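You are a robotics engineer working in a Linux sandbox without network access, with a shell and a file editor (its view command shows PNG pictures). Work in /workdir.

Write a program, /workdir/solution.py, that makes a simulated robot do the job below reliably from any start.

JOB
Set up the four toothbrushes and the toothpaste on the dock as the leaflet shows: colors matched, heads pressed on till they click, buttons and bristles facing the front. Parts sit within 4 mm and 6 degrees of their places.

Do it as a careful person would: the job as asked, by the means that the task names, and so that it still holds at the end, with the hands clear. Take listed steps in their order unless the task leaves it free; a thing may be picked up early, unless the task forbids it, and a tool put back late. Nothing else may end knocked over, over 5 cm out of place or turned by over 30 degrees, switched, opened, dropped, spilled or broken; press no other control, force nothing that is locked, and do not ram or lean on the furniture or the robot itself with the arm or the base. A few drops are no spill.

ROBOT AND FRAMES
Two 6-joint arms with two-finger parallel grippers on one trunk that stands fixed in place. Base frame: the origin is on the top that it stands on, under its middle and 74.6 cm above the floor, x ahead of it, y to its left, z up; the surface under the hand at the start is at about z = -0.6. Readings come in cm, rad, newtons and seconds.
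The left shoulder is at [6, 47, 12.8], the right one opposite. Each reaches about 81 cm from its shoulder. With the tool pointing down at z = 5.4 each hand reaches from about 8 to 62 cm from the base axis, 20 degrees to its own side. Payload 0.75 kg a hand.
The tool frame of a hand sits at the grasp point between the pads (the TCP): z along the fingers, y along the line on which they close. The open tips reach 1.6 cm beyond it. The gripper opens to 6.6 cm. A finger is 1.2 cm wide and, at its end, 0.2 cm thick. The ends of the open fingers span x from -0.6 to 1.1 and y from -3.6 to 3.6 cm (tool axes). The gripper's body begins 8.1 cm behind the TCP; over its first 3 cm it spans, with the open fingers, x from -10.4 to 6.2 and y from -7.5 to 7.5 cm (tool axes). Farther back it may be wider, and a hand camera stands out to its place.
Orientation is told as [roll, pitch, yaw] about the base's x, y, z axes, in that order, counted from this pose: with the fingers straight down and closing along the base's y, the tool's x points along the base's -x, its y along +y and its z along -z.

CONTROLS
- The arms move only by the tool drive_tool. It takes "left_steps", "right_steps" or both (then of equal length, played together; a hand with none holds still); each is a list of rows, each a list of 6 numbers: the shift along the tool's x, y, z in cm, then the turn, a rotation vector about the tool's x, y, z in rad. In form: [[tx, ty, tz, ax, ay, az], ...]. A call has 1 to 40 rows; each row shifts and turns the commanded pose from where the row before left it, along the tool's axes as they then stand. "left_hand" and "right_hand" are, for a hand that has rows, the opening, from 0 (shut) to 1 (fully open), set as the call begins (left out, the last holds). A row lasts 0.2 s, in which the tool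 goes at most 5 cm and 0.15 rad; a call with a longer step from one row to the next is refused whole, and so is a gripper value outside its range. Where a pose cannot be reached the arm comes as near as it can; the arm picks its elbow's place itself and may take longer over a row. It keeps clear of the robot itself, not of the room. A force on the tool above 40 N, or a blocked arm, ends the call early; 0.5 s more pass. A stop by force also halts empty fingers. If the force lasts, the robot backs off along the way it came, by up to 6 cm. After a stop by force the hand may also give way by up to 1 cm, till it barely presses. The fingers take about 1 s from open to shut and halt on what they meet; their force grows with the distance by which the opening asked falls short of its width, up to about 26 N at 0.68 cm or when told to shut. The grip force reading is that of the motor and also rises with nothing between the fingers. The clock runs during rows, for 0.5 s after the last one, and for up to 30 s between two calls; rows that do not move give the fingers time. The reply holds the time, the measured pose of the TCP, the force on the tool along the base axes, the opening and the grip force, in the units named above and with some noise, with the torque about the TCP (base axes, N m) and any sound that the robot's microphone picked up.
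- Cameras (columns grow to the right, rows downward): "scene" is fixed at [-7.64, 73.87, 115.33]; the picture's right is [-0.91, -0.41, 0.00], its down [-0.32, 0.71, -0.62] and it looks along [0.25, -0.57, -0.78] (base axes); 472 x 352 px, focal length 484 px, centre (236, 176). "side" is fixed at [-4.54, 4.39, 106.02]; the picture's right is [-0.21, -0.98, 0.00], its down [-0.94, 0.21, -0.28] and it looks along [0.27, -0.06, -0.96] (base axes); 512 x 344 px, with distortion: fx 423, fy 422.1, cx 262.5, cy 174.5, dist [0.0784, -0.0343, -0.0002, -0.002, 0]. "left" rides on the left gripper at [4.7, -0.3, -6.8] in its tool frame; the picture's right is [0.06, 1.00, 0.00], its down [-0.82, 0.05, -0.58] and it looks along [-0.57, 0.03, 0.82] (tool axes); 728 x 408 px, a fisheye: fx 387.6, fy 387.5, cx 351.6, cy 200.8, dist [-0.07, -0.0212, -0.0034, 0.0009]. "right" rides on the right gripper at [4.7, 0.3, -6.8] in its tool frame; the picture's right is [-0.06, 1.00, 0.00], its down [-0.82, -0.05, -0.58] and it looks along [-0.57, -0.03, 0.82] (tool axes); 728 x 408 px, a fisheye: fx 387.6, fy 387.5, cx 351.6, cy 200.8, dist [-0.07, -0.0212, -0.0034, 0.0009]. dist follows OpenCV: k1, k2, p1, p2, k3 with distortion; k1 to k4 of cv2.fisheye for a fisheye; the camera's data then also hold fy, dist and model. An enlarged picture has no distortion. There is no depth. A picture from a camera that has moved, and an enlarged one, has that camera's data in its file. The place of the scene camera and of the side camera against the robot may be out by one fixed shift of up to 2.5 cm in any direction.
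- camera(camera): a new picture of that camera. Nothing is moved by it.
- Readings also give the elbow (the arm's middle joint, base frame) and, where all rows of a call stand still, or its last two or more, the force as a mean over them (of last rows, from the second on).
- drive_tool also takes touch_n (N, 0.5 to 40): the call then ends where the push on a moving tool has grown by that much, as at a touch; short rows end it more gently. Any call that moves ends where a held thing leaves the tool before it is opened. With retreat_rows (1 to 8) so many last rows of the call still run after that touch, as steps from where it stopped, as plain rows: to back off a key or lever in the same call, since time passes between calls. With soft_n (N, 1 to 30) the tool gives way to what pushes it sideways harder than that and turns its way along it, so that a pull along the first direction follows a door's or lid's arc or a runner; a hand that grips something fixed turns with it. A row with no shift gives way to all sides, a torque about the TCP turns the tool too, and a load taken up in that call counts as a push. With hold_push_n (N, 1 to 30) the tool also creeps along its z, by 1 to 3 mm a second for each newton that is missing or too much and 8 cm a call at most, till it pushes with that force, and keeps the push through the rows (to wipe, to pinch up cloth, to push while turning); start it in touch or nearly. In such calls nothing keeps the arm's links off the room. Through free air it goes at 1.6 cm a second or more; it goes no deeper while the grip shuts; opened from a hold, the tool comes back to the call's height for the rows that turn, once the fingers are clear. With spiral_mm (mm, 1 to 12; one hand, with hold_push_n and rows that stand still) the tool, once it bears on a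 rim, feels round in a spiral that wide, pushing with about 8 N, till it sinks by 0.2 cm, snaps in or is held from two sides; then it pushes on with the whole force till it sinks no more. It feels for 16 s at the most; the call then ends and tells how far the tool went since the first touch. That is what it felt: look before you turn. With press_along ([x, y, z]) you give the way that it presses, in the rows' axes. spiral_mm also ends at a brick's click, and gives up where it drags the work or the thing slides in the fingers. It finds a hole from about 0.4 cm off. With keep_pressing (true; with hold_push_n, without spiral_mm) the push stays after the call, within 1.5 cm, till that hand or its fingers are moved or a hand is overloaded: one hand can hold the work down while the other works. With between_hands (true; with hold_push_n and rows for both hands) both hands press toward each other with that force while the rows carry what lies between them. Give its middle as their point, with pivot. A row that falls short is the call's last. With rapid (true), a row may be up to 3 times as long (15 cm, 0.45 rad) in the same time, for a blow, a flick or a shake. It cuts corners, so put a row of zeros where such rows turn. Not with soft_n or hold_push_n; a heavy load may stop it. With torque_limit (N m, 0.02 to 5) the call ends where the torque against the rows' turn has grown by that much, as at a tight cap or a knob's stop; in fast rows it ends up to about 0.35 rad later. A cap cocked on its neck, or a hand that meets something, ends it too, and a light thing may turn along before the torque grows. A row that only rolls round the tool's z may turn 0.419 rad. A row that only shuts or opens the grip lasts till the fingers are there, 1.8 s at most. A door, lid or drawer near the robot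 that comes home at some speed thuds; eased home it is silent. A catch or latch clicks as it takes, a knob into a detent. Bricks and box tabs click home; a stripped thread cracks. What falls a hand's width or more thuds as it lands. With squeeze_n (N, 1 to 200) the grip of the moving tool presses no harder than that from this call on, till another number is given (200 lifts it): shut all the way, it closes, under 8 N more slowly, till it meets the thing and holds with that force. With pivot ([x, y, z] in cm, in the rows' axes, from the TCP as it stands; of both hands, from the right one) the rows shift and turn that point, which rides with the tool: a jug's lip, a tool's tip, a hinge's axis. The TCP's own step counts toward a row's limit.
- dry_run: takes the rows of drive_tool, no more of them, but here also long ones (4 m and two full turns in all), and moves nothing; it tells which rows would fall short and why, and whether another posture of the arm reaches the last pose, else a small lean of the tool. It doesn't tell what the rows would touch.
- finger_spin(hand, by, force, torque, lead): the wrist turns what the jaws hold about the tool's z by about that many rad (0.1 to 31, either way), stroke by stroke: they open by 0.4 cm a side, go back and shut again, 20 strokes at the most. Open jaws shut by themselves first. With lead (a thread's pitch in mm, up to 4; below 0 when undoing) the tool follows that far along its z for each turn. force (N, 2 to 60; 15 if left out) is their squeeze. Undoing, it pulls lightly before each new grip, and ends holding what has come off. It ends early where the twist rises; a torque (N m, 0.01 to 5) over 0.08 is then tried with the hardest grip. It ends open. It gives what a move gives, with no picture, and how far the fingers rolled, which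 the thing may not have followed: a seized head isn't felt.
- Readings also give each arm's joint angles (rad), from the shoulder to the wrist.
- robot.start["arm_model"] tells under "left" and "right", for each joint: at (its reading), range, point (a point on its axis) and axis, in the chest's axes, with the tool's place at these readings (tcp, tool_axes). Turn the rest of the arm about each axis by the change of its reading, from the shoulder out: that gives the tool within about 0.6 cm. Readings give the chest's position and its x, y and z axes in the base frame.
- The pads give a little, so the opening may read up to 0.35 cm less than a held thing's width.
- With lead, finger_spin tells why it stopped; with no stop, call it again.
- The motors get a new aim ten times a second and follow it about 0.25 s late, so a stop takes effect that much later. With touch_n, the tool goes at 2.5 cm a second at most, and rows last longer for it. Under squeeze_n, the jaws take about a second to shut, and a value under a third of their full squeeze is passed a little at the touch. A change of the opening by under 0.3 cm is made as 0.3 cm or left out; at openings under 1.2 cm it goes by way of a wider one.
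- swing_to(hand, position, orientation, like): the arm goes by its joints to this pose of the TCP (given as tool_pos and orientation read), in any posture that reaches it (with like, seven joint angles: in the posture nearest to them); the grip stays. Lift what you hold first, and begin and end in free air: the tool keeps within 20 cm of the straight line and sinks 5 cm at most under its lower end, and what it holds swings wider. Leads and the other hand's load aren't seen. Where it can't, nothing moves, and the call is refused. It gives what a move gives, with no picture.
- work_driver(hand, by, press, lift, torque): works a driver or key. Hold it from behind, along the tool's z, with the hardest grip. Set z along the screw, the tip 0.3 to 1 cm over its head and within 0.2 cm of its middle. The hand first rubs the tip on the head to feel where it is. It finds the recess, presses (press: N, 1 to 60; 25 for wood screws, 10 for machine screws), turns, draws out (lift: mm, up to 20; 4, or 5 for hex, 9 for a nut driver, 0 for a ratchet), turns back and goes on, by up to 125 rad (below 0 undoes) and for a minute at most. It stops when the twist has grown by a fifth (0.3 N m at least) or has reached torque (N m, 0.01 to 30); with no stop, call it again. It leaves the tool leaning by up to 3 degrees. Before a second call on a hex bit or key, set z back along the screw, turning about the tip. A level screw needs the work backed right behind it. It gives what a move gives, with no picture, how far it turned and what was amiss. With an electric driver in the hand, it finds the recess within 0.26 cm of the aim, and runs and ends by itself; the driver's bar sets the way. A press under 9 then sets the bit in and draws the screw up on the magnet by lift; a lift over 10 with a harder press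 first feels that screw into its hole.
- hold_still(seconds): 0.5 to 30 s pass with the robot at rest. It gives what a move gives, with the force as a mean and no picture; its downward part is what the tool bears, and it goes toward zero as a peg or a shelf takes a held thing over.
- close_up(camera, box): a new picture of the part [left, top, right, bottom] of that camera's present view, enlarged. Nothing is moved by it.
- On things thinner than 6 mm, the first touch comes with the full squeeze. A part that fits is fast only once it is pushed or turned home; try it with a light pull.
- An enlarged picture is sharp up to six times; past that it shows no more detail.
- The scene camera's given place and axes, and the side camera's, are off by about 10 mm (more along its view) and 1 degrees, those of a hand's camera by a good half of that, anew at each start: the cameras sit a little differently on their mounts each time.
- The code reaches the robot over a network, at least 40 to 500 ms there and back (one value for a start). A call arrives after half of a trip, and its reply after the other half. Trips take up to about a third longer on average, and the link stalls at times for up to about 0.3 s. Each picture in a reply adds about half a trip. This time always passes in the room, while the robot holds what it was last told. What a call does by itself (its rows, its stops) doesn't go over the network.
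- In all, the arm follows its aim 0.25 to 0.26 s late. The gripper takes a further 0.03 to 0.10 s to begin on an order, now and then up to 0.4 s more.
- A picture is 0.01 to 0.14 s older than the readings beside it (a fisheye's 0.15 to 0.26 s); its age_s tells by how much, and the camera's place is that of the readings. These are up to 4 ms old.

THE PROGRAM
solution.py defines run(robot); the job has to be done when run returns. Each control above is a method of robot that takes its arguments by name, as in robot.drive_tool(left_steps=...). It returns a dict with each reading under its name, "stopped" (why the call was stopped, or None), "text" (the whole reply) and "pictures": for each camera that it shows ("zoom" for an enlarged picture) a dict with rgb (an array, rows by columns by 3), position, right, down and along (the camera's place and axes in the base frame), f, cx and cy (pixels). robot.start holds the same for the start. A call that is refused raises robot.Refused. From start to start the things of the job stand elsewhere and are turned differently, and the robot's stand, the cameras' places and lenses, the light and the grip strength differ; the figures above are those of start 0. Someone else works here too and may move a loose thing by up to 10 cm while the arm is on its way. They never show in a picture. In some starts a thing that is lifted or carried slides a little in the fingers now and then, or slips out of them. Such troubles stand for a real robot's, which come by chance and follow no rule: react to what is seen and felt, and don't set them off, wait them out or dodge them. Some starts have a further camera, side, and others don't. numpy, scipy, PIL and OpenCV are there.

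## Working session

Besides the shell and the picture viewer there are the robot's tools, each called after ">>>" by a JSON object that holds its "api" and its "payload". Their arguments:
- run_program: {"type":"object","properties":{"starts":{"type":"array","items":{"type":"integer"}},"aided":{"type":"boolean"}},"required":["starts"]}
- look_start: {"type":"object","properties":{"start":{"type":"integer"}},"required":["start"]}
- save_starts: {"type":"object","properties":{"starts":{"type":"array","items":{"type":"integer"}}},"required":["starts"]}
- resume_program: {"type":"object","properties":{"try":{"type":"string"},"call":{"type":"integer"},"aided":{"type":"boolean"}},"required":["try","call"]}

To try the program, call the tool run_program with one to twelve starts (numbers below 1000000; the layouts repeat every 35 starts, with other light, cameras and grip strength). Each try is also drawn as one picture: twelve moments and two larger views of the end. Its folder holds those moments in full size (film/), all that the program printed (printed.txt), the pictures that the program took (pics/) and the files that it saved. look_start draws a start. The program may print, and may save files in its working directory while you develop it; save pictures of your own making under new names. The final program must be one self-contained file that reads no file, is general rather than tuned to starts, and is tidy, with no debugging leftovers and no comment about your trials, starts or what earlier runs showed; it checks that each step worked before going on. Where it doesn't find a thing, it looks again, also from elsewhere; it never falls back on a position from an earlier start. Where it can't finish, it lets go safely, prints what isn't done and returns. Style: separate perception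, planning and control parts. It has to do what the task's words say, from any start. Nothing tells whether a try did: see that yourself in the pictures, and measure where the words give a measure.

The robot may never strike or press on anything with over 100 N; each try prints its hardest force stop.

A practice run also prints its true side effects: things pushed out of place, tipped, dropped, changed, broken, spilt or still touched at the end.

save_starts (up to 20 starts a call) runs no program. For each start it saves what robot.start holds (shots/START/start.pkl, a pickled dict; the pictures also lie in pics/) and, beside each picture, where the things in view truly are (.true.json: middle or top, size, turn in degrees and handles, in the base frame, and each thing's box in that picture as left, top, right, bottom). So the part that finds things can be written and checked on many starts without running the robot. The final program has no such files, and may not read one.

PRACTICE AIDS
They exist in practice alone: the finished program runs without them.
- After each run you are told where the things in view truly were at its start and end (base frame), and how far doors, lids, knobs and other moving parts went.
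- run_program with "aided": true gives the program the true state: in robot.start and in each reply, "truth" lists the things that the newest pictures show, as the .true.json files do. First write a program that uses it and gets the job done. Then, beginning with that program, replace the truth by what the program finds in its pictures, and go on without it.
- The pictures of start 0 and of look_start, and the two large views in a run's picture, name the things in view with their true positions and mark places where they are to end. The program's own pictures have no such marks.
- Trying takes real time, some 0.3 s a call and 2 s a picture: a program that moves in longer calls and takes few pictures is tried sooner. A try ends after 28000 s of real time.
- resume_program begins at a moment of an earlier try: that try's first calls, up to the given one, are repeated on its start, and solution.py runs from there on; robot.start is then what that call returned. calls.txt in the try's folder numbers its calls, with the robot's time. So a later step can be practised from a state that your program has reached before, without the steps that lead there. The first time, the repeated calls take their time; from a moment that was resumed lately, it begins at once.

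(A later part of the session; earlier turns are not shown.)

```bash
cd /workdir && cat src/00_geometry.py src/05_arm.py src/10_shapes.py
```

```text
"""Set up the toothbrush station: handles, rings, heads, covers and toothpaste, in the leaflet's order.

The file has five parts: geometry and models, perception, planning, control and the job itself.
Lengths are in cm, angles in rad.  A pose is a 4x4 matrix.  A part's frame has its origin in the
middle of its foot, z up its axis and -y toward its front (button, bristles, the dock's FRONT).
"""
from collections import deque
from contextlib import suppress
from copy import copy
from functools import cached_property

import cv2
import numpy as np
from scipy.optimize import least_squares
from scipy.sparse.csgraph import dijkstra
from scipy.spatial.transform import Rotation

cv2.setNumThreads(1)
UPWARD, LEVEL = np.array([[0, 0, 1.0], [1, 1, 0]])
DEG = np.pi / 180
RANDOM = np.random.default_rng(1)


class Setback(Exception):
    """A step did not work out; the caller looks again and tries anew."""


class Stuck(Exception):
    """More tries will not help."""


# ======================================================================================
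# Geometry
# ======================================================================================

def turn(axis, angle):
    """Pose(s) turned about the x (0), y (1) or z (2) axis."""
    angle = np.asarray(angle, float)
    pose = np.zeros(angle.shape + (4, 4))
    i, j = (axis + 1) % 3, (axis + 2) % 3
    pose[..., axis, axis] = pose[..., 3, 3] = 1
    pose[..., i, i] = pose[..., j, j] = np.cos(angle)
    pose[..., j, i] = np.sin(angle)
    pose[..., i, j] = -pose[..., j, i]
    return pose


def shift(offset):
    """Pose(s) shifted by the offset."""
    offset = np.asarray(offset, float)
    pose = np.tile(np.eye(4), offset.shape[:-1] + (1, 1))
    pose[..., :3, 3] = offset
    return pose


def up(height):
    return shift([0, 0, height])


def inverse(pose):
    return np.linalg.inv(pose)


def apply(pose, points):
    """Points (n x 3) carried by a pose or by a stack of poses."""
    return points @ np.swapaxes(pose[..., :3, :3], -1, -2) + pose[..., None, :3, 3]


def from_twist(twist):
    """Pose from a shift and a rotation vector."""
    pose = shift(twist[:3])
    pose[:3, :3] = Rotation.from_rotvec(twist[3:]).as_matrix()
    return pose


def to_twist(pose):
    return np.concatenate([pose[..., :3, 3], Rotation.from_matrix(pose[..., :3, :3]).as_rotvec()], -1)


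def adjoint(pose):
    """Matrix that takes a small twist from the pose's own frame to the outer frame."""
    rotation = pose[:3, :3]
    return np.block([[rotation, np.cross(pose[:3, 3], rotation.T).T], [np.zeros((3, 3)), rotation]])


def spread(pose, frame, shifts, turns):
    """Covariance, in the frame of `pose`, of independent shifts and turns along the axes of `frame`."""
    root = adjoint(inverse(pose) @ frame) * np.r_[np.broadcast_to(shifts, 3), np.broadcast_to(turns, 3)]
    return root @ root.T


def norm(vectors):
    return np.sqrt(np.einsum('...i,...i', vectors, vectors))


def unit(vectors):
    return vectors / (norm(vectors)[..., None] + 1e-12)


def wrap(angle):
    return (angle + np.pi) % (2 * np.pi) - np.pi


def yaw_of(pose):
    return np.arctan2(pose[1, 0] - pose[0, 1], pose[0, 0] + pose[1, 1])


def tilt_of(pose):
    return np.arccos(np.clip(pose[2, 2], -1, 1))


def upright(x, y, yaw, z=0.0):
    return shift([x, y, z]) @ turn(2, yaw)


def between(first, last, shares):
    """Poses on the straight way from one pose to another."""
    twist = to_twist(inverse(first) @ last)
    return np.array([first @ from_twist(share * twist) for share in shares])


def around(points, margin):
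    """The points, each moved by the margin in all six directions."""
    return (points[:, None] + margin * np.vstack([np.eye(3), -np.eye(3)])).reshape(-1, 3)


def box_corners(low, high):
    return np.stack(np.meshgrid(*zip(low, high)), -1).reshape(-1, 3)


def grid(low, high, step):
    """Points (x, y) that cover a rectangle."""
    return np.mgrid[low[0]:high[0]:step, low[1]:high[1]:step].reshape(2, -1).T.astype(float)
# Joint angles are kept in the right arm's sense; MIRROR turns an arm's readings into that.
SIDES = ('left', 'right')
MIRROR = {'left': np.array([-1, 1, 1, -1, 1, -1]), 'right': np.ones(6)}
# The ranges leave out the stretched elbow and the straight wrist, where the tool cannot be steered.
JOINT_LOW = np.array([-2.0, -1.7, 0.45, -2.95, 0.22, -2.95])
JOINT_HIGH = np.array([2.0, 1.17, 2.95, 2.95, 2.15, 2.95])
UPPER_ARM, FOREARM, HAND_LENGTH = np.array([5.955, 0, 30.0]), 30.0, 19.97
FULL_OPENING = 6.6
PINCH = np.array([0.3, 0, 0.7])  # where the pads hold a thing, in the tool's frame
TIPS = np.array([0.3, 0, 1.6])   # midway between the fingers' ends
DOWN = turn(1, np.pi)


class Kinematics:
    """An arm's geometry, with its errors: joint offsets and twists of its base and of its camera's mount."""

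    ERROR_SIZES = np.repeat([0.015, 0.05, 0.6, 0.01, 0.6, 0.008], 3)

    def __init__(self, shoulder, mount, errors=np.zeros(18)):
        self.offsets = errors[:6]
        self.base = shift(shoulder) @ from_twist(errors[6:12])
        self.mount = mount @ from_twist(errors[12:])

    def links(self, q):
        """Poses of the elbow, the wrist and the tool for joint readings (... x 6)."""
        q = q + self.offsets
        elbow = self.base @ turn(2, q[..., 0]) @ turn(1, q[..., 1]) @ shift(UPPER_ARM)
        wrist = elbow @ turn(1, q[..., 2] - np.pi / 2) @ shift([FOREARM, 0, 0]) @ turn(0, q[..., 3])
        tool = wrist @ turn(1, q[..., 4]) @ turn(0, q[..., 5]) @ (turn(1, np.pi / 2) @ up(HAND_LENGTH))
        return elbow, wrist, tool

    def tool(self, q):
        return self.links(q)[2]

    def camera(self, q):
        return self.tool(q) @ self.mount

    def levers(self, q, point):
        """How a point that rides with the tool moves with each joint, in cm per rad."""
        places = apply(self.tool(q + np.vstack([np.eye(6), np.zeros(6)]) * 1e-4), point[None])[:, 0]
        return (places[:6] - places[6]) / 1e-4

    def angles(self, tool):
        """Joint readings for tool poses, with the wrist bent forward; nan if out of reach."""
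        tool = inverse(self.base) @ tool
        wrist = tool[..., :3, 3] - HAND_LENGTH * tool[..., :3, 2]
        upper, crook, span = norm(UPPER_ARM), np.arctan2(UPPER_ARM[0], UPPER_ARM[2]), norm(wrist)
        span = np.where((span > 5) & (span < upper + FOREARM), span, np.nan)
        q0 = np.arctan2(wrist[..., 1], wrist[..., 0])
        q1 = (np.arccos(wrist[..., 2] / span) - crook
              - np.arccos((upper ** 2 + span ** 2 - FOREARM ** 2) / (2 * upper * span)))
        q2 = np.arccos((span ** 2 - upper ** 2 - FOREARM ** 2) / (2 * upper * FOREARM)) + crook
        rest = turn(1, np.pi / 2 - q1 - q2) @ turn(2, -q0) @ tool @ turn(1, -np.pi / 2)
        return np.stack([q0, q1, q2, np.arctan2(rest[..., 1, 0], -rest[..., 2, 0]),
                         np.arccos(np.clip(rest[..., 0, 0], -1, 1)),
                         np.arctan2(rest[..., 0, 1], rest[..., 0, 2])], -1) - self.offsets


def hand_balls(opening, closing=None):
    """Balls (x, y, z, r) in the tool's frame that cover the hand, and its fingertips' way to a smaller opening."""
    finger = np.array([[0, 0.12, 1.42, 0.2], [0.6, 0.12, 1.42, 0.2], [-0.15, 0.3, 0.9, 0.35], [0.65, 0.3, 0.9, 0.35],
                       [-0.35, 0.5, 0.1, 0.5], [0.7, 0.5, 0.1, 0.5], [-0.6, 0.85, -1, 0.75], [0.8, 0.85, -1, 0.75],
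                       [-1, 1.3, -2.5, 1.05], [1, 1.3, -2.5, 1.05], [-1.6, 1.65, -4.5, 1.3], [1.9, 1.65, -4.5, 1.3],
                       [-0.9, 1.7, -6.7, 1.4], [1.1, 1.7, -6.7, 1.4]])
    closing = closing or opening
    half = np.vstack([finger + [0, opening / 2, 0, 0], finger[:4] + [0, closing / 2, 0, 0],
                      finger[:2].mean(0) + [0, (opening + closing) / 4, 0, 0],
                      [[-0.6, 6.3, -8.9, 1.7], [0.9, 6.3, -8.9, 1.7], [0.1, 3.4, -9, 2.2], [-9.5, 1, -10.9, 2.2]]])
    in_sight = [3.4, 0, -4.6, 0.9]  # nothing may come right before the camera
    middle = [[5.1, 0, -8.2, 1.3], [3.2, 0, -8.5, 1], [-3.2, 0, -10, 2.2], [-6.3, 0, -11.3, 3], [-0.4, 0, -11.3, 3.6],
              [0, 0, -15.5, 3.7], [0, 0, -20, 4]]
    return np.vstack([half, half * [1, -1, 1, 1], middle, in_sight])


def finger_hulls(opening):
    """Corners of the convex pieces of both fingers, in the tool's frame."""
    slices = [(1.65, -0.25, 0.85, 0, 0.25), (-3.2, -2.3, 2.2, 0.4, 2.5), (-4.6, -2.9, 3.2, 0.5, 2.7),
              (-7.5, -2, 2.3, 0.3, 2.7)]
    return [np.array([[x, side * (y + opening / 2), z] for z, *span in pair for x in span[:2] for y in span[2:]])
            for pair in zip(slices, slices[1:]) for side in (1, -1)]
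# ======================================================================================
# Models of the things
# ======================================================================================

class Shape:
    """A thing's build: solids that block, hide and cast outlines, fixed edges such as rims, and probes,
    each two points on the thing and two beside it, by which it is told from its surroundings."""

    def __init__(self, name, detail=np.inf):
        self.name = name
        self.detail = detail              # pixels per cm beyond which its edges look too soft
        self.probes = np.zeros((0, 4, 3))
        self.cones = np.zeros((0, 6))     # x, y, z0, r0, z1, r1
        self.boxes = np.zeros((0, 2, 3))  # low corner, high corner
        self.flanks = np.zeros((0, 6))    # x, y, z, r, dr/dz, weight
        self.marks = np.zeros((0, 7))     # point, tangent, weight

    def lathe(self, profile, step, weight=1.0, at=(0, 0)):
        """Add a solid of revolution, given as (z, r) pairs."""
        for (z0, r0), (z1, r1) in zip(profile, profile[1:]):
            self.cones = np.vstack([self.cones, [*at, z0, r0, z1, r1]])
            count = round((z1 - z0) / step)
            slope = (r1 - r0) / (z1 - z0)
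            for z in z0 + (np.arange(count) + 0.5) * (z1 - z0) / max(count, 1):
                self.flanks = np.vstack([self.flanks, [*at, z, r0 + slope * (z - z0), slope, weight]])
        return self

    def box(self, low, high):
        self.boxes = np.concatenate([self.boxes, [[low, high]]])
        return self

    def loop(self, points, weight=1.0):
        """Add a smooth closed edge through the points."""
        tangents = unit(np.roll(points, -1, 0) - np.roll(points, 1, 0))
        self.marks = np.vstack([self.marks, np.c_[points, tangents, np.full(len(points), weight)]])
        return self

    def rim(self, z, r, count, weight=1.0, at=(0, 0)):
        angles = (np.arange(count) + 0.5) * 2 * np.pi / count
        return self.loop(np.c_[at[0] + r * np.cos(angles), at[1] + r * np.sin(angles), np.full(count, z)], weight)

    def line(self, corners, step, weight=1.0):
        """Add straight edges from corner to corner."""
        corners = np.array(corners, float)
        for a, b in zip(corners, corners[1:]):
            count = max(1, round(norm(b - a) / step))
            for share in (np.arange(count) + 0.5) / count:
                self.marks = np.vstack([self.marks, [*(a + share * (b - a)), *unit(b - a), weight]])
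        return self

    def mount(self, other, height):
        """Add another shape, standing on this one's axis."""
        self.cones = np.vstack([self.cones, other.cones + [0, 0, height, 0, height, 0]])
        self.boxes = np.vstack([self.boxes, other.boxes + [0, 0, height]])
        self.flanks = np.vstack([self.flanks, other.flanks + [0, 0, height, 0, 0, 0]])
        self.marks = np.vstack([self.marks, other.marks + [0, 0, height, 0, 0, 0, 0]])
        return self

    def probe(self, middles, inner, outer, way=(1, 0, 0)):
        """Add probes across the thing."""
        reach = np.outer([inner, -inner, outer, -outer], way)
        self.probes = np.concatenate([self.probes, np.array(middles, float)[:, None] + reach])
        return self

    @cached_property
    def bounds(self):
        x, y, z0, r0, z1, r1 = self.cones.T
        r = np.maximum(r0, r1)
        corners = np.vstack([np.c_[x - r, y - r, z0], np.c_[x + r, y + r, z1], self.boxes.reshape(-1, 3)])
        return np.array([corners.min(0), corners.max(0)])

    @property
    def height(self):
        return self.bounds[1, 2]

    @property
    def corners(self):
        return box_corners(*self.bounds)

    @cached_property
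    def hull(self):
        """Points whose convex hull covers the solids."""
        x, y, z, r = np.vstack([self.cones[:, :4], self.cones[:, [0, 1, 4, 5]]]).T[..., None]
        angles = np.arange(12) * np.pi / 6
        rims = np.stack(np.broadcast_arrays(x + r * np.cos(angles), y + r * np.sin(angles), z), -1)
        return np.vstack([rims.reshape(-1, 3)] + [box_corners(*box) for box in self.boxes])

    def stance(self, pose):
        """The pose, shifted to rest on the origin."""
        return shift(-np.r_[apply(pose, self.bounds).mean(0)[:2], apply(pose, self.hull)[:, 2].min()]) @ pose

    def radius(self, z):
        return np.interp(z, self.cones[:, [2, 4]].ravel(), self.cones[:, [3, 5]].ravel())

    def distance(self, points, far):
        """Distance of points from the solids, up to `far`."""
        near = ((points > self.bounds[0] - far) & (points < self.bounds[1] + far)).all(-1)
        p = points[near][:, None]
        x, y, z0, r0, z1, r1 = self.cones.T
        z = np.clip(p[..., 2], z0, z1)
        outward = np.hypot(p[..., 0] - x, p[..., 1] - y) - r0 - (r1 - r0) * (z - z0) / (z1 - z0)
        result = np.full(points.shape[:-1], float(far))
        result[near] = np.hstack([np.hypot(np.maximum(outward, 0), p[..., 2] - z),
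                                  norm(p - np.clip(p, self.boxes[:, 0], self.boxes[:, 1]))]).min(1, initial=far)
        return result

    def edges(self, eye):
        """All edge samples (point, tangent, weight) for an eye in the shape's frame, hidden or not."""
        x, y, z, r, slope, weight = self.flanks.T
        toward = np.arctan2(eye[1] - y, eye[0] - x)
        cosine = (r + slope * (eye[2] - z)) / (np.hypot(eye[0] - x, eye[1] - y) + 1e-9)
        samples = [self.marks]
        for side in (1, -1):
            angle = toward + side * np.arccos(np.clip(cosine, -1, 1))
            c, s = np.cos(angle), np.sin(angle)
            samples.append(np.stack([x + r * c, y + r * s, z, slope * c, slope * s, np.ones_like(z),
                                     weight * (np.abs(cosine) < 0.95)], 1))
        return np.vstack(samples)

    def outline(self, eye):
        """The edge samples that the shape itself does not hide, weighted by how long they look."""
        samples = self.edges(eye)
        samples[:, 6] *= norm(np.cross(unit(samples[:, :3] - eye), samples[:, 3:6]))
        return samples[(samples[:, 6] > 0) & ~self.hides(eye, samples[:, :3], -0.015)]

    def hides(self, eye, points, margin):
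        """Which points lie behind the solids, grown by the margin."""
        ray = eye - points + 1e-9
        hidden = np.zeros(len(points), bool)
        if len(self.cones):
            x, y, z0, r0, z1, r1 = self.cones.T
            slope = (r1 - r0) / (z1 - z0)
            (px, py, pz), (dx, dy, dz) = points.T[..., None], ray.T[..., None]
            ta, tb = (z0 - margin - pz) / dz, (z1 + margin - pz) / dz
            first, last = np.maximum(np.minimum(ta, tb), 0), np.minimum(np.maximum(ta, tb), 1)
            radius, growth = r0 + margin + slope * (pz - z0), slope * dz
            a = dx * dx + dy * dy - growth * growth
            b = (px - x) * dx + (py - y) * dy - radius * growth
            c = (px - x) ** 2 + (py - y) ** 2 - radius * radius
            for t in (first, last, np.clip(-b / (a + 1e-12), first, last)):
                hidden |= ((first < last) & ((a * t + 2 * b) * t + c < 0)).any(1)
        for low, high in self.boxes:
            ta, tb = (low - margin - points) / ray, (high + margin - points) / ray
            hidden |= np.maximum(np.minimum(ta, tb).max(1), 0) < np.minimum(np.maximum(ta, tb).min(1), 1)
        return hidden
```

```bash
cd /workdir && cat src/15_models.py src/20_view.py src/30_fit.py
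```

```text
COLOURS = ('blue', 'pink', 'green', 'orange')
SOCKET_X = {'blue': -12.5, 'pink': -6.5, 'green': -0.5, 'orange': 5.5, 'teal': 12.2}
SOCKET_FLOOR, SOCKET_TOP = 1.42, 4.2
HANDLE_SHOULDER, RING_HEIGHT, TRAY_TOP = 12.17, 0.7, 0.8
WORK_AREA = (-6, -68), (66, 58)
LEAFLET_LEAN = turn(0, -32 * DEG)


def on_axis(heights):
    return np.outer(heights, [0, 0, 1.0])


def build_dock():
    shape = Shape('dock')
    for colour, x in SOCKET_X.items():
        outer, inner = (2.285, 1.86) if colour == 'teal' else (1.937, 1.497)
        shape.lathe([(SOCKET_FLOOR, outer), (SOCKET_TOP, outer)], 0.9, 0.5, (x, 0))
        shape.rim(SOCKET_TOP, outer, 20, 0.7, (x, 0)).rim(SOCKET_TOP, inner, 20, 1, (x, 0))
        if colour != 'teal':
            shape.rim(1.62, outer + 0.01, 16, 1, (x, 0)).rim(2.34, outer + 0.01, 16, 1, (x, 0))
    border = [(13.763 * sx + 2.225 * np.cos(angle), 2.256 * sy + 2.225 * np.sin(angle))
              for quarter, (sx, sy) in enumerate([(1, 1), (-1, 1), (-1, -1), (1, -1)])
              for angle in (quarter + np.linspace(0, 1, 5)) * np.pi / 2]
    for z, weight in ((1.376, 1), (0.287, 0.6)):
        shape.line([(x, y, z) for x, y in border + border[:1]], 1.1, weight)
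    for x, y in ((15.9, 2), (13.5, 4.4), (15.1, 3.6)):
        shape.box([-x, -y, 0], [x, y, 1.3])
    shape.probe([(x, 0, 1.5) for x in (-13, -9.5, -3.5, 2.5, 8.7, 13)], 3.2, 6.5, (0, 1, 0))
    return shape.probe([(0, y, 1.5) for y in (-2, 2)], 14.7, 18)


def build_tray():
    shape = Shape('tray').box([-11, -8, 0], [11, 8, TRAY_TOP])
    for z, weight in ((TRAY_TOP, 1), (0.05, 0.4)):
        shape.line([(x, y, z) for x, y in ((11, 8), (-11, 8), (-11, -8), (11, -8), (11, 8))], 1, weight)
    for x in (-8.25, -2.75, 2.75, 8.25):
        shape.lathe([(TRAY_TOP, 0.9), (1.8, 0.9)], 9, at=(x, 5.48)).rim(1.8, 0.9, 12, 1, (x, 5.48))
        shape.lathe([(TRAY_TOP, 0.7), (1.4, 0.7), (1.45, 0.32), (2, 0.32)], 9, at=(x, 0))
        shape.lathe([(TRAY_TOP, 0.25), (2.2, 0.25)], 9, at=(x, -5.5))
    shape.probe([(x, 0, TRAY_TOP) for x in (-9.5, 0, 9.5)], 7, 9.5, (0, 1, 0))
    return shape.probe([(0, y, TRAY_TOP) for y in (-6.5, -3, 3, 6.5)], 10, 12.5)


def build_leaflet():
    shape = Shape('leaflet').box([-21.1, 0, 0], [21.1, 14, 31])
    shape.line([(-21.1, 0, 28), (-21.1, 0, 0.7), (21.1, 0, 0.7), (21.1, 0, 28)], 1)
    ends = [[(x, 0, z), (x, 0, z + 1.5), (1.2 * x, 0, z), (1.3 * x, 0, z)] for x in (-19.8, 19.8) for z in (2, 5)]
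    foot = [[(x, 0, 2.1), (x + 1, 0, 2.4), (x, -1, -0.6), (x + 1, -1.6, -1)] for x in (-19, -10, -2, 8, 18)]
    shape.probes = np.array(ends + foot)
    return shape


def build_handle():
    shape = Shape('handle')
    shape.lathe([(0, 1.44), (3, 1.46), (8.5, 1.455), (10.3, 1.395), (HANDLE_SHOULDER, 1.305)], 0.45)
    shape.lathe([(HANDLE_SHOULDER, 0.556), (12.78, 0.556)], 0.2).lathe([(12.78, 0.24), (14.8, 0.24), (15, 0.12)], 0.2)
    shape.rim(0.05, 1.44, 20, 0.5).rim(2.87, 1.48, 20).rim(3.2, 1.48, 20)
    return shape.rim(HANDLE_SHOULDER, 1.305, 24).rim(12.78, 0.556, 12)


def build_shaft():
    """A handle's upper end."""
    shape = Shape('shaft').lathe([(10.3, 1.395), (HANDLE_SHOULDER, 1.305)], 0.3).rim(HANDLE_SHOULDER, 1.305, 40)
    shape.lathe([(HANDLE_SHOULDER, 0.556), (12.78, 0.556)], 0.15).rim(12.78, 0.556, 32)
    return shape.lathe([(12.78, 0.24), (14.8, 0.24), (15, 0.12)], 0.1)


def build_ring():
    shape = Shape('ring').lathe([(0, 1.3), (0.6, 1.3), (RING_HEIGHT, 1.24)], 0.3)
    return shape.rim(0.02, 1.3, 32).rim(0.6, 1.3, 32, 0.6).rim(0.69, 1.245, 32).rim(0.69, 0.66, 20)


def build_head():
    shape = Shape('head')
    shape.lathe([(0, 0.98), (0.44, 0.985), (2.15, 0.585), (3.98, 0.36), (5.4, 0.333)], 0.18)
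    return shape.rim(0.01, 0.98, 24).rim(0.36, 0.99, 24).box([-0.55, -0.8, 5.4], [0.55, 0.42, 7.6])


def build_cover():
    shape = Shape('cover', 36).lathe([(0, 1.28), (7.87, 1.27), (8.4, 0.497)], 0.35)
    return shape.rim(0, 1.28, 24).rim(0, 1.06, 24).rim(8.4, 0.497, 16).rim(7.87, 1.27, 24, 0.6)


def build_paste():
    shape = Shape('toothpaste')
    shape.lathe([(0, 1.8), (3.57, 1.81), (10.59, 1.815), (13.78, 1.745), (14.2, 1.39)], 0.5)
    shape.rim(0.15, 1.8, 24, 0.5).rim(3.57, 1.82, 24).rim(10.59, 1.82, 24)
    return shape.rim(11.49, 1.8, 24).rim(14.2, 1.39, 24)


def build_guarded():
    """The foot of an arm, as the robot keeps the hand away from it, in the shoulder's frame."""
    shape = Shape('guarded').lathe([(-5, 4.8), (1, 4.8)], 999).box([-20, -2.7, -9], [9.9, 2.7, -4.85])
    for x, y, r in ((4.1, 2.7, 5.8), (1.1, 3, 6.35), (-1.85, 3.3, 6.9)):
        for side in (1, -1):
            shape.lathe([(-9, r), (-4.85, r)], 999, at=(x, side * y))
    return shape


def build_fingertips():
    """The open fingers' edges that their camera sees, in the tool's frame."""
    edge = np.array([[1.592, 4.259, -1.282], [0.767, 3.521, 1.718], [0.767, 3.342, 1.718], [-0.137, 3.281, 1.551],
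                     [-1.265, 3.608, -1.449]])
    return Shape('fingertips').line(edge, 0.1).line(edge * [1, -1, 1], 0.1)


FINGERTIPS = build_fingertips()
DOCK, TRAY, LEAFLET = build_dock(), build_tray(), build_leaflet()
HANDLE, RING, HEAD, COVER, PASTE = build_handle(), build_ring(), build_head(), build_cover(), build_paste()
ROUND = np.linspace(0, 2 * np.pi, 40, endpoint=False)
BUTTON = np.c_[0.55 * np.cos(ROUND), np.full(len(ROUND), -1.53), 7.96 + 0.94 * np.sin(ROUND)]
HANDLE_WITH_BUTTON = build_handle().loop(BUTTON, 1.5)
# The patch that tells a part's front, and the piece that hides it from behind, as corners of convex bodies.
FRONTS = {HANDLE: (BUTTON, np.c_[1.45 * np.cos(ROUND), 1.45 * np.sin(ROUND), np.resize([3, 12], len(ROUND))]),
          HEAD: (box_corners([-0.46, -0.84, 5.52], [0.46, 0, 7.34]), box_corners([-0.52, 0, 5.4], [0.52, 0.4, 7.55]))}
# What shows beneath a part as it is put on: a shape in its support's frame, and the heights over its seat that matter.
SEATS = {HANDLE: DOCK, PASTE: DOCK, RING: build_shaft(), HEAD: build_shaft().mount(RING, HANDLE_SHOULDER),
         COVER: Shape('brush').mount(RING, HANDLE_SHOULDER).mount(HEAD, HANDLE_SHOULDER + RING_HEIGHT)}
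MOUTHS = {HANDLE: [2.8], PASTE: [2.8], RING: [0.8, 1.5], HEAD: [0.3, 1.5], COVER: [2, 6]}
# The band where a part wears its colour, from one (r, z) to another.
BANDS = {HANDLE: [(1.45, 3.6), (1.35, 11.6)], RING: [(0.85, 0.7), (1.3, 0.55)], HEAD: [(0.97, 0.16), (0.97, 0.3)],
         COVER: [(1.27, 1), (1.27, 7)], PASTE: [(1.8, 4), (1.8, 10)]}
SOCKET = Shape('socket').lathe([(SOCKET_FLOOR, 2.15), (SOCKET_TOP, 2.15)], 999)
TRUNK = Shape('trunk').lathe([(0, 6.3), (5, 6.3), (14, 4), (100, 3)], 999)
ARM_BASE = Shape('arm base').box([-22, -10.2, 0], [10.2, 10.2, 1.2]).lathe([(1, 9), (2.5, 6.5), (17, 6)], 999)
ARM_BASE.box([-19, -5, 0], [0, 5, 6])
GUARDED = build_guarded()
PARKED_ARM = Shape('parked arm').box([-20, -8, 20], [28, 8, 70])
WALL = Shape('wall').box([-150, 21, 0], [150, 99, 99])
BACKDROP = Shape('backdrop').box([-150, 21, 0], [150, 99, 99]).box([-150, 11, 0], [150, 99, 30])


class Thing:
    """A thing on the table: its shape and colour, its pose (None while unknown) and where on what it belongs."""

    def __init__(self, shape, colour, support=None, seat=None):
        self.shape, self.colour, self.support, self.seat = shape, colour, support, seat
        self.name = f'{colour} {shape.name}'
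        self.pose = self.last_place = None
        self.glimpse = None  # the direction from which it was seen, as long as that was the only one
        self.hunches = []    # where its colour has shown since it went missing
        self.fumbles = []    # where the fingertips were when taking it failed
        self.tries = self.setbacks = 0
        self.held = self.front_known = self.clicked = self.done = False

    def lose(self, place):
        """The thing is no longer where it was, but likely near the given place."""
        self.pose, self.last_place, self.glimpse, self.hunches = None, place, None, []
        self.held = self.front_known = self.done = False

    @property
    def lost_near_seat(self):
        return (self.last_place is not None and self.support is not None and self.support.pose is not None
                and norm((self.last_place - self.goal[:3, 3])[:2]) < 12)

    @property
    def middle(self):
        return apply(self.pose, self.shape.bounds).mean(0)

    @property
    def corners(self):
        return apply(self.pose, self.shape.corners)

    @property
    def goal(self):
        return self.support.pose @ self.seat

    def over_seat(self, height):
        return (self.goal @ up(height))[:3, 3]

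    @property
    def mouth(self):
        """Points round the place where the part goes onto its support."""
        return around(apply(self.goal, on_axis(MOUTHS[self.shape])), 1.4)

    @property
    def offset(self):
        """The pose as seen from the goal."""
        return inverse(self.goal) @ self.pose

    def sits(self, lift=0.0):
        """Whether it stands on its seat, or leans up to `lift` over it, however it is turned."""
        if self.pose is None or self.support.pose is None:
            return False
        offset, highest = self.offset, lift + (0.5 if self.support.shape is DOCK else 0.25)
        return norm(offset[:2, 3]) < 0.6 and -0.45 < offset[2, 3] < highest and tilt_of(offset) < 0.1 + 0.1 * lift


class Scene:
    """All that is known of the table, whose top is the plane z = 0.  `parts` is in the leaflet's order."""

    def __init__(self, shoulders):
        self.dock, self.tray, self.leaflet = Thing(DOCK, 'white'), Thing(TRAY, 'wood'), Thing(LEAFLET, 'white')
        sockets = {colour: shift([x, 0, SOCKET_FLOOR]) for colour, x in SOCKET_X.items()}
        handles = [Thing(HANDLE, colour, self.dock, sockets[colour]) for colour in COLOURS]
        on_ring = up(HANDLE_SHOULDER + RING_HEIGHT)
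        self.steps = [handles,
                      [Thing(RING, handle.colour, handle, up(HANDLE_SHOULDER)) for handle in handles],
                      [Thing(HEAD, handle.colour, handle, on_ring) for handle in handles],
                      [Thing(COVER, 'clear', handle, on_ring) for handle in handles],
                      [Thing(PASTE, 'teal', self.dock, sockets['teal'])]]
        self.parts = sum(self.steps, [])
        self.things = [self.dock, self.tray, self.leaflet] + self.parts
        self.bases = {side: upright(*shoulder[:2], 0) for side, shoulder in shoulders.items()}

    def missing(self):
        return [thing for thing in self.things if thing.pose is None and not thing.held]

    def uncertain(self):
        """The things that are missing, or were seen from one side only."""
        return self.missing() + [part for part in self.parts if part.glimpse is not None]

    def set_down(self, thing, pose):
        """Note a thing's new pose; what is seated on it has gone along."""
        thing.pose = pose
        for part in self.parts:
            if part.support is thing and part.done:
                self.set_down(part, part.goal)

    def solids(self, without=()):
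        """(shape, pose) of all that stands on the table."""
        things = [(thing.shape, thing.pose) for thing in self.things if thing.pose is not None and thing not in without]
        return things + [(TRUNK, np.eye(4))] + [(ARM_BASE, pose) for pose in self.bases.values()]

    def backdrop(self):
        """(shape, pose) of the wall behind the leaflet or, till that is seen, of all the room that the two may fill."""
        if self.leaflet.pose is None:
            return BACKDROP, upright(28 if self.dock.pose is None else min(self.dock.pose[0, 3] + 8, 41), 0, -np.pi / 2)
        return WALL, upright(*self.leaflet.pose[:2, 3], yaw_of(self.leaflet.pose))

    def screens(self, without=()):
        """The solids that hide other things."""
        return [(shape, pose) for shape, pose in self.solids(without) if shape not in (COVER, TRAY)]

    def ground(self, points):
        """The points (x, y) with the height of what a thing would rest on there."""
        points = np.pad(points[:, :2], ((0, 0), (0, 1)))
        for thing, top in ((self.tray, TRAY_TOP), (self.dock, SOCKET_FLOOR)):
            if thing.pose is not None:
                points[(np.abs(apply(inverse(thing.pose), points)) < thing.shape.bounds[1])[:, :2].all(1), 2] = top
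        return points
# ======================================================================================
# Perception
# ======================================================================================

# Colours as log(red / green) and log(blue / green).
TINTS = {'blue': (-0.4, 0.7), 'pink': (0.26, 0.08), 'green': (-0.56, -0.5), 'orange': (0.44, -0.6),
         'teal': (-1.1, 0.03), 'wood': (0.08, -0.17)}


class View:
    """An undistorted picture with its camera's pose and the colour that white has in that camera.

    `free` marks the pixels that the fingers leave."""

    def __init__(self, picture, pose, white):
        self.white = white
        light = cv2.GaussianBlur(np.square(picture['rgb'], dtype=np.float32), (0, 0), 0.8)
        self.rgb = np.rint(np.sqrt(light)).astype(np.uint8)
        self.f = picture['f']
        self.centre = np.array([picture['cx'], picture['cy']]) - 0.5
        self.size = np.array(self.rgb.shape[1::-1])
        self.free = np.pad(np.ones(self.size[::-1] - 2, np.uint8), 1)
        self.place(pose)

    def place(self, pose):
        self.pose, self.back, self.eye = pose, inverse(pose), pose[:3, 3]

    def coarsened(self, f):
        """The view with a focal length of at most f."""
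        if f >= self.f:
            return self
        view = copy(self)
        view.size = (self.size * f / self.f).astype(int)
        view.rgb = cv2.resize(self.rgb, view.size, interpolation=cv2.INTER_AREA)
        view.free = cv2.resize(self.free, view.size, interpolation=cv2.INTER_NEAREST)
        view.f, view.centre = self.f * view.size[0] / self.size[0], (self.centre + 0.5) * view.size / self.size - 0.5
        return view

    def project(self, points):
        local = points @ self.back[:3, :3].T + self.back[:3, 3]
        return local[..., :2] / np.maximum(local[..., 2:], 1e-3) * self.f + self.centre

    def cells(self, x, y, z):
        """Flat indices of the pixels nearest to points in the camera's frame."""
        (width, height), scale = self.size.tolist(), self.f / np.maximum(z, 1)
        column = np.clip(x * scale + float(self.centre[0] + 0.5), 0, width - 1).astype(np.int32)
        return np.clip(y * scale + float(self.centre[1] + 0.5), 0, height - 1).astype(np.int32) * width + column

    def pixels_at(self, points):
        return self.rgb.reshape(-1, 3)[self.cells(*apply(self.back, points).T)]

    def shows(self, points):
        pixels = self.project(points)
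        inside = ((pixels > 3) & (pixels < self.size - 4)).all(-1)
        cells = np.where(inside[..., None], pixels + 0.5, 0).astype(int)
        return inside & (self.free[cells[..., 1], cells[..., 0]] > 0)

    def paint(self, mask, corners, value, margin=0):
        """Set the pixels of a mask that a convex body covers."""
        hull = cv2.convexHull(np.clip(self.project(corners) + 0.5, -2e4, 2e4).astype(np.int32))
        cv2.fillConvexPoly(mask, hull, value)
        return cv2.polylines(mask, [hull], True, value, int(2 * margin) + 1)

    def levels(self, rgb):
        return np.log(rgb * np.float32(self.white.mean() / self.white) + 8)

    def tints(self, rgb):
        levels = self.levels(rgb)
        return levels[..., ::2] - levels[..., 1:2]

    def cue(self, colour):
        """How well each pixel goes with a colour, from 0 to 1."""
        if colour == 'white':
            red, green, blue = np.moveaxis(self.levels(self.rgb), 2, 0)
            return np.clip(0.5 * np.minimum(np.minimum(red, green), blue) - 1.8 - np.abs(blue - red), 0, 1)
        tint, tints = np.float32(TINTS[colour]), self.tints(self.rgb)
        along, aside = tints @ tint / (tint @ tint), tints @ (tint[::-1] * np.float32([1, -1])) / (tint @ tint)
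        return np.clip(np.minimum(along, 1) - np.maximum(np.abs(aside) - 0.2 * along, 0), 0, 1)

    @cached_property
    def grain(self):
        """Each pixel's edge as a complex number: its strength (0 to 1), at twice the angle at which it runs."""
        logs = cv2.GaussianBlur(np.log(self.rgb + np.float32(30)), (0, 0), 1)
        x, y = cv2.Sobel(logs, -1, 1, 0), cv2.Sobel(logs, -1, 0, 1)
        field = cv2.GaussianBlur(np.dstack([(y * y - x * x).sum(2), -2 * (x * y).sum(2)]), (0, 0), 1.4)
        return (field[..., 0] + 1j * field[..., 1]) / (norm(field) + 0.002)

    def edges_across(self, pixels, normals, reach, keep=5):
        """Offsets and strengths (0 to 1) of the clearest edges on a line across each pixel."""
        across = np.arange(-reach - 2, reach + 3)[None, :, None] * normals[:, None] + pixels[:, None]
        along = normals[:, None, ::-1] * [1, -1]
        lines = [cv2.remap(self.rgb, (across + side * along).astype(np.float32), None, cv2.INTER_LINEAR,
                           borderMode=cv2.BORDER_REPLICATE).astype(np.float32) for side in (-3, -1, 1, 3)]
        mean = sum(lines) / 4
        light = mean ** 2.4
        rise = norm(light[:, 2:] - light[:, :-2])
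        askew = norm(lines[3] - lines[0])[:, 2:-2] / 3
        before, here, after = rise[:, :-2], rise[:, 1:-1], rise[:, 2:]
        contrast = np.maximum(norm(mean[:, 3:-1] - mean[:, 1:-3]) - askew, 0) / (mean[:, 2:-2].mean(2) + 60)
        strength = np.where((here > before) & (here >= after), contrast ** 2 / (contrast ** 2 + 0.03 ** 2), 0)
        offset = np.arange(-reach, reach + 1) + 0.5 * (after - before) / np.maximum(2 * here - before - after, 1e-3)
        best = np.argsort(strength * (np.abs(np.arange(-reach, reach + 1)) * 0.3 / reach - 1), 1)[:, :keep]
        strength = np.take_along_axis(strength, best, 1)
        return np.where(strength > 0, np.take_along_axis(offset, best, 1), 0).astype(np.float32), strength
class Fit:
    """Where a shape was found: pose, its covariance, the share of its edges that were seen (score),
    and the share that could be seen at all (shown)."""

    def __init__(self, pose, cov, score, shown):
        self.pose, self.cov, self.score, self.shown = pose, cov, score, shown

    def good(self, shown):
        return self.score > 0.55 and self.shown > shown


NO_FIT = Fit(None, None, 0.0, 0.0)


def hidden(eye, points, screens):
    """Which points lie behind one of the screens, given as (shape, pose)."""
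    result = np.zeros(len(points), bool)
    for shape, pose in screens:
        local = apply(inverse(pose), np.vstack([eye, points]))
        if (local.min(0) < shape.bounds[1]).all() and (local.max(0) > shape.bounds[0]).all():
            result |= shape.hides(local[0], local[1:], 0.03)
    return result


def visible_edges(view, shape, pose, screens):
    """Edge samples of a shape that a view can show, and the share that they are of its outline."""
    samples = shape.outline(apply(inverse(pose), view.eye[None])[0])
    points = apply(pose, samples[:, :3])
    seen = view.shows(points)
    if seen.any():
        seen[seen] = ~hidden(view.eye, points[seen], screens)
    return samples[seen], samples[seen, 6].sum() / (samples[:, 6].sum() + 1e-9)


def edge_motion(view, pose, samples):
    """Pixels and picture normals of edge samples, and how a twist of the pose moves them along these."""
    relative = view.back @ pose
    points = apply(relative, samples[:, :3])
    tangents = samples[:, 3:6] @ relative[:3, :3].T
    flat = points[:, :2] / points[:, 2:]
    along = unit(tangents[:, :2] - flat * tangents[:, 2:])
    normals = np.stack([-along[:, 1], along[:, 0]], 1)
    pull = (np.c_[normals, -(normals * flat).sum(1)] * view.f / points[:, 2:]) @ relative[:3, :3]
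    return flat * view.f + view.centre, normals, np.c_[pull, np.cross(samples[:, :3], pull)]


def align(motion, offsets, strengths, weights, pull, starts, width):
    """Slide edge samples onto picture edges from several starts; return the best step and its information.

    Steps are in units of the prior's deviations, and `pull` is where the prior's middle lies."""
    trust = 60 / max(weights.sum(), 40)
    squares = (motion[:, :, None] * motion[:, None, :]).reshape(len(motion), -1)
    steps = starts
    for sigma in np.geomspace(max(width, 1.5), 1.2, 9 if width > 3 else 4):
        gaps = offsets - (steps @ motion.T).astype(np.float32)[..., None]
        shares = strengths * np.exp(gaps * gaps * np.float32(-0.5 / sigma ** 2))
        match = shares.max(2)
        shares *= (weights * trust / (shares.sum(2) + 0.25))[..., None] / sigma
        information = (shares.sum(2) @ squares).reshape(-1, 6, 6) + np.eye(6)
        steps = np.linalg.solve(information, ((shares * offsets).sum(2) @ motion + pull)[..., None])[..., 0]
    best = np.argmax(match @ weights / weights.sum() - 0.004 * ((steps - pull) ** 2).sum(1))
    return steps[best], information[best], match[best] @ weights / weights.sum()


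def fit_shape(views, shape, pose, cov, screens=(), tries=40):
    """Fit a shape to the edges in the views, near a pose with the given covariance.

    `screens` lists (shape, pose) of things that may hide it."""
    views = [view.coarsened(shape.detail * norm(view.eye - apply(pose, shape.marks[:, :3]).mean(0))) for view in views]
    values, vectors = np.linalg.eigh(cov)
    root = vectors * np.sqrt(np.maximum(values, 1e-12))
    scatter = np.random.default_rng(0).normal(size=(tries, 6)) * 1.2
    scatter[0] = 0
    gone = np.zeros(6)
    for scale, count in ((1, tries), (0.25, max(1, tries // 4)), (0, 1)):
        found, shown = [], 0
        for view in views:
            samples, share = visible_edges(view, shape, pose, screens)
            if len(samples) >= 8:
                pixels, normals, motion = edge_motion(view, pose, samples)
                motion = motion @ root
                reach = int(np.clip(2.8 * scale * np.percentile(norm(motion), 80), 6, 110))
                found.append((motion, *view.edges_across(pixels, normals, reach), samples[:, 6]))
                shown = max(shown, share)
        if not found:
            return Fit(pose, cov, 0.0, 0.0)
        motion, offsets, strengths, weights = (np.concatenate(column) for column in zip(*found))
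        width = min(0.6 * scale * np.median(norm(motion)), 25)
        step, information, score = align(motion, offsets, strengths, weights, -gone, scale * scatter[:count], width)
        pose = pose @ from_twist(root @ step)
        gone += step
    return Fit(pose, root @ np.linalg.inv(information) @ root.T, score, shown)
```

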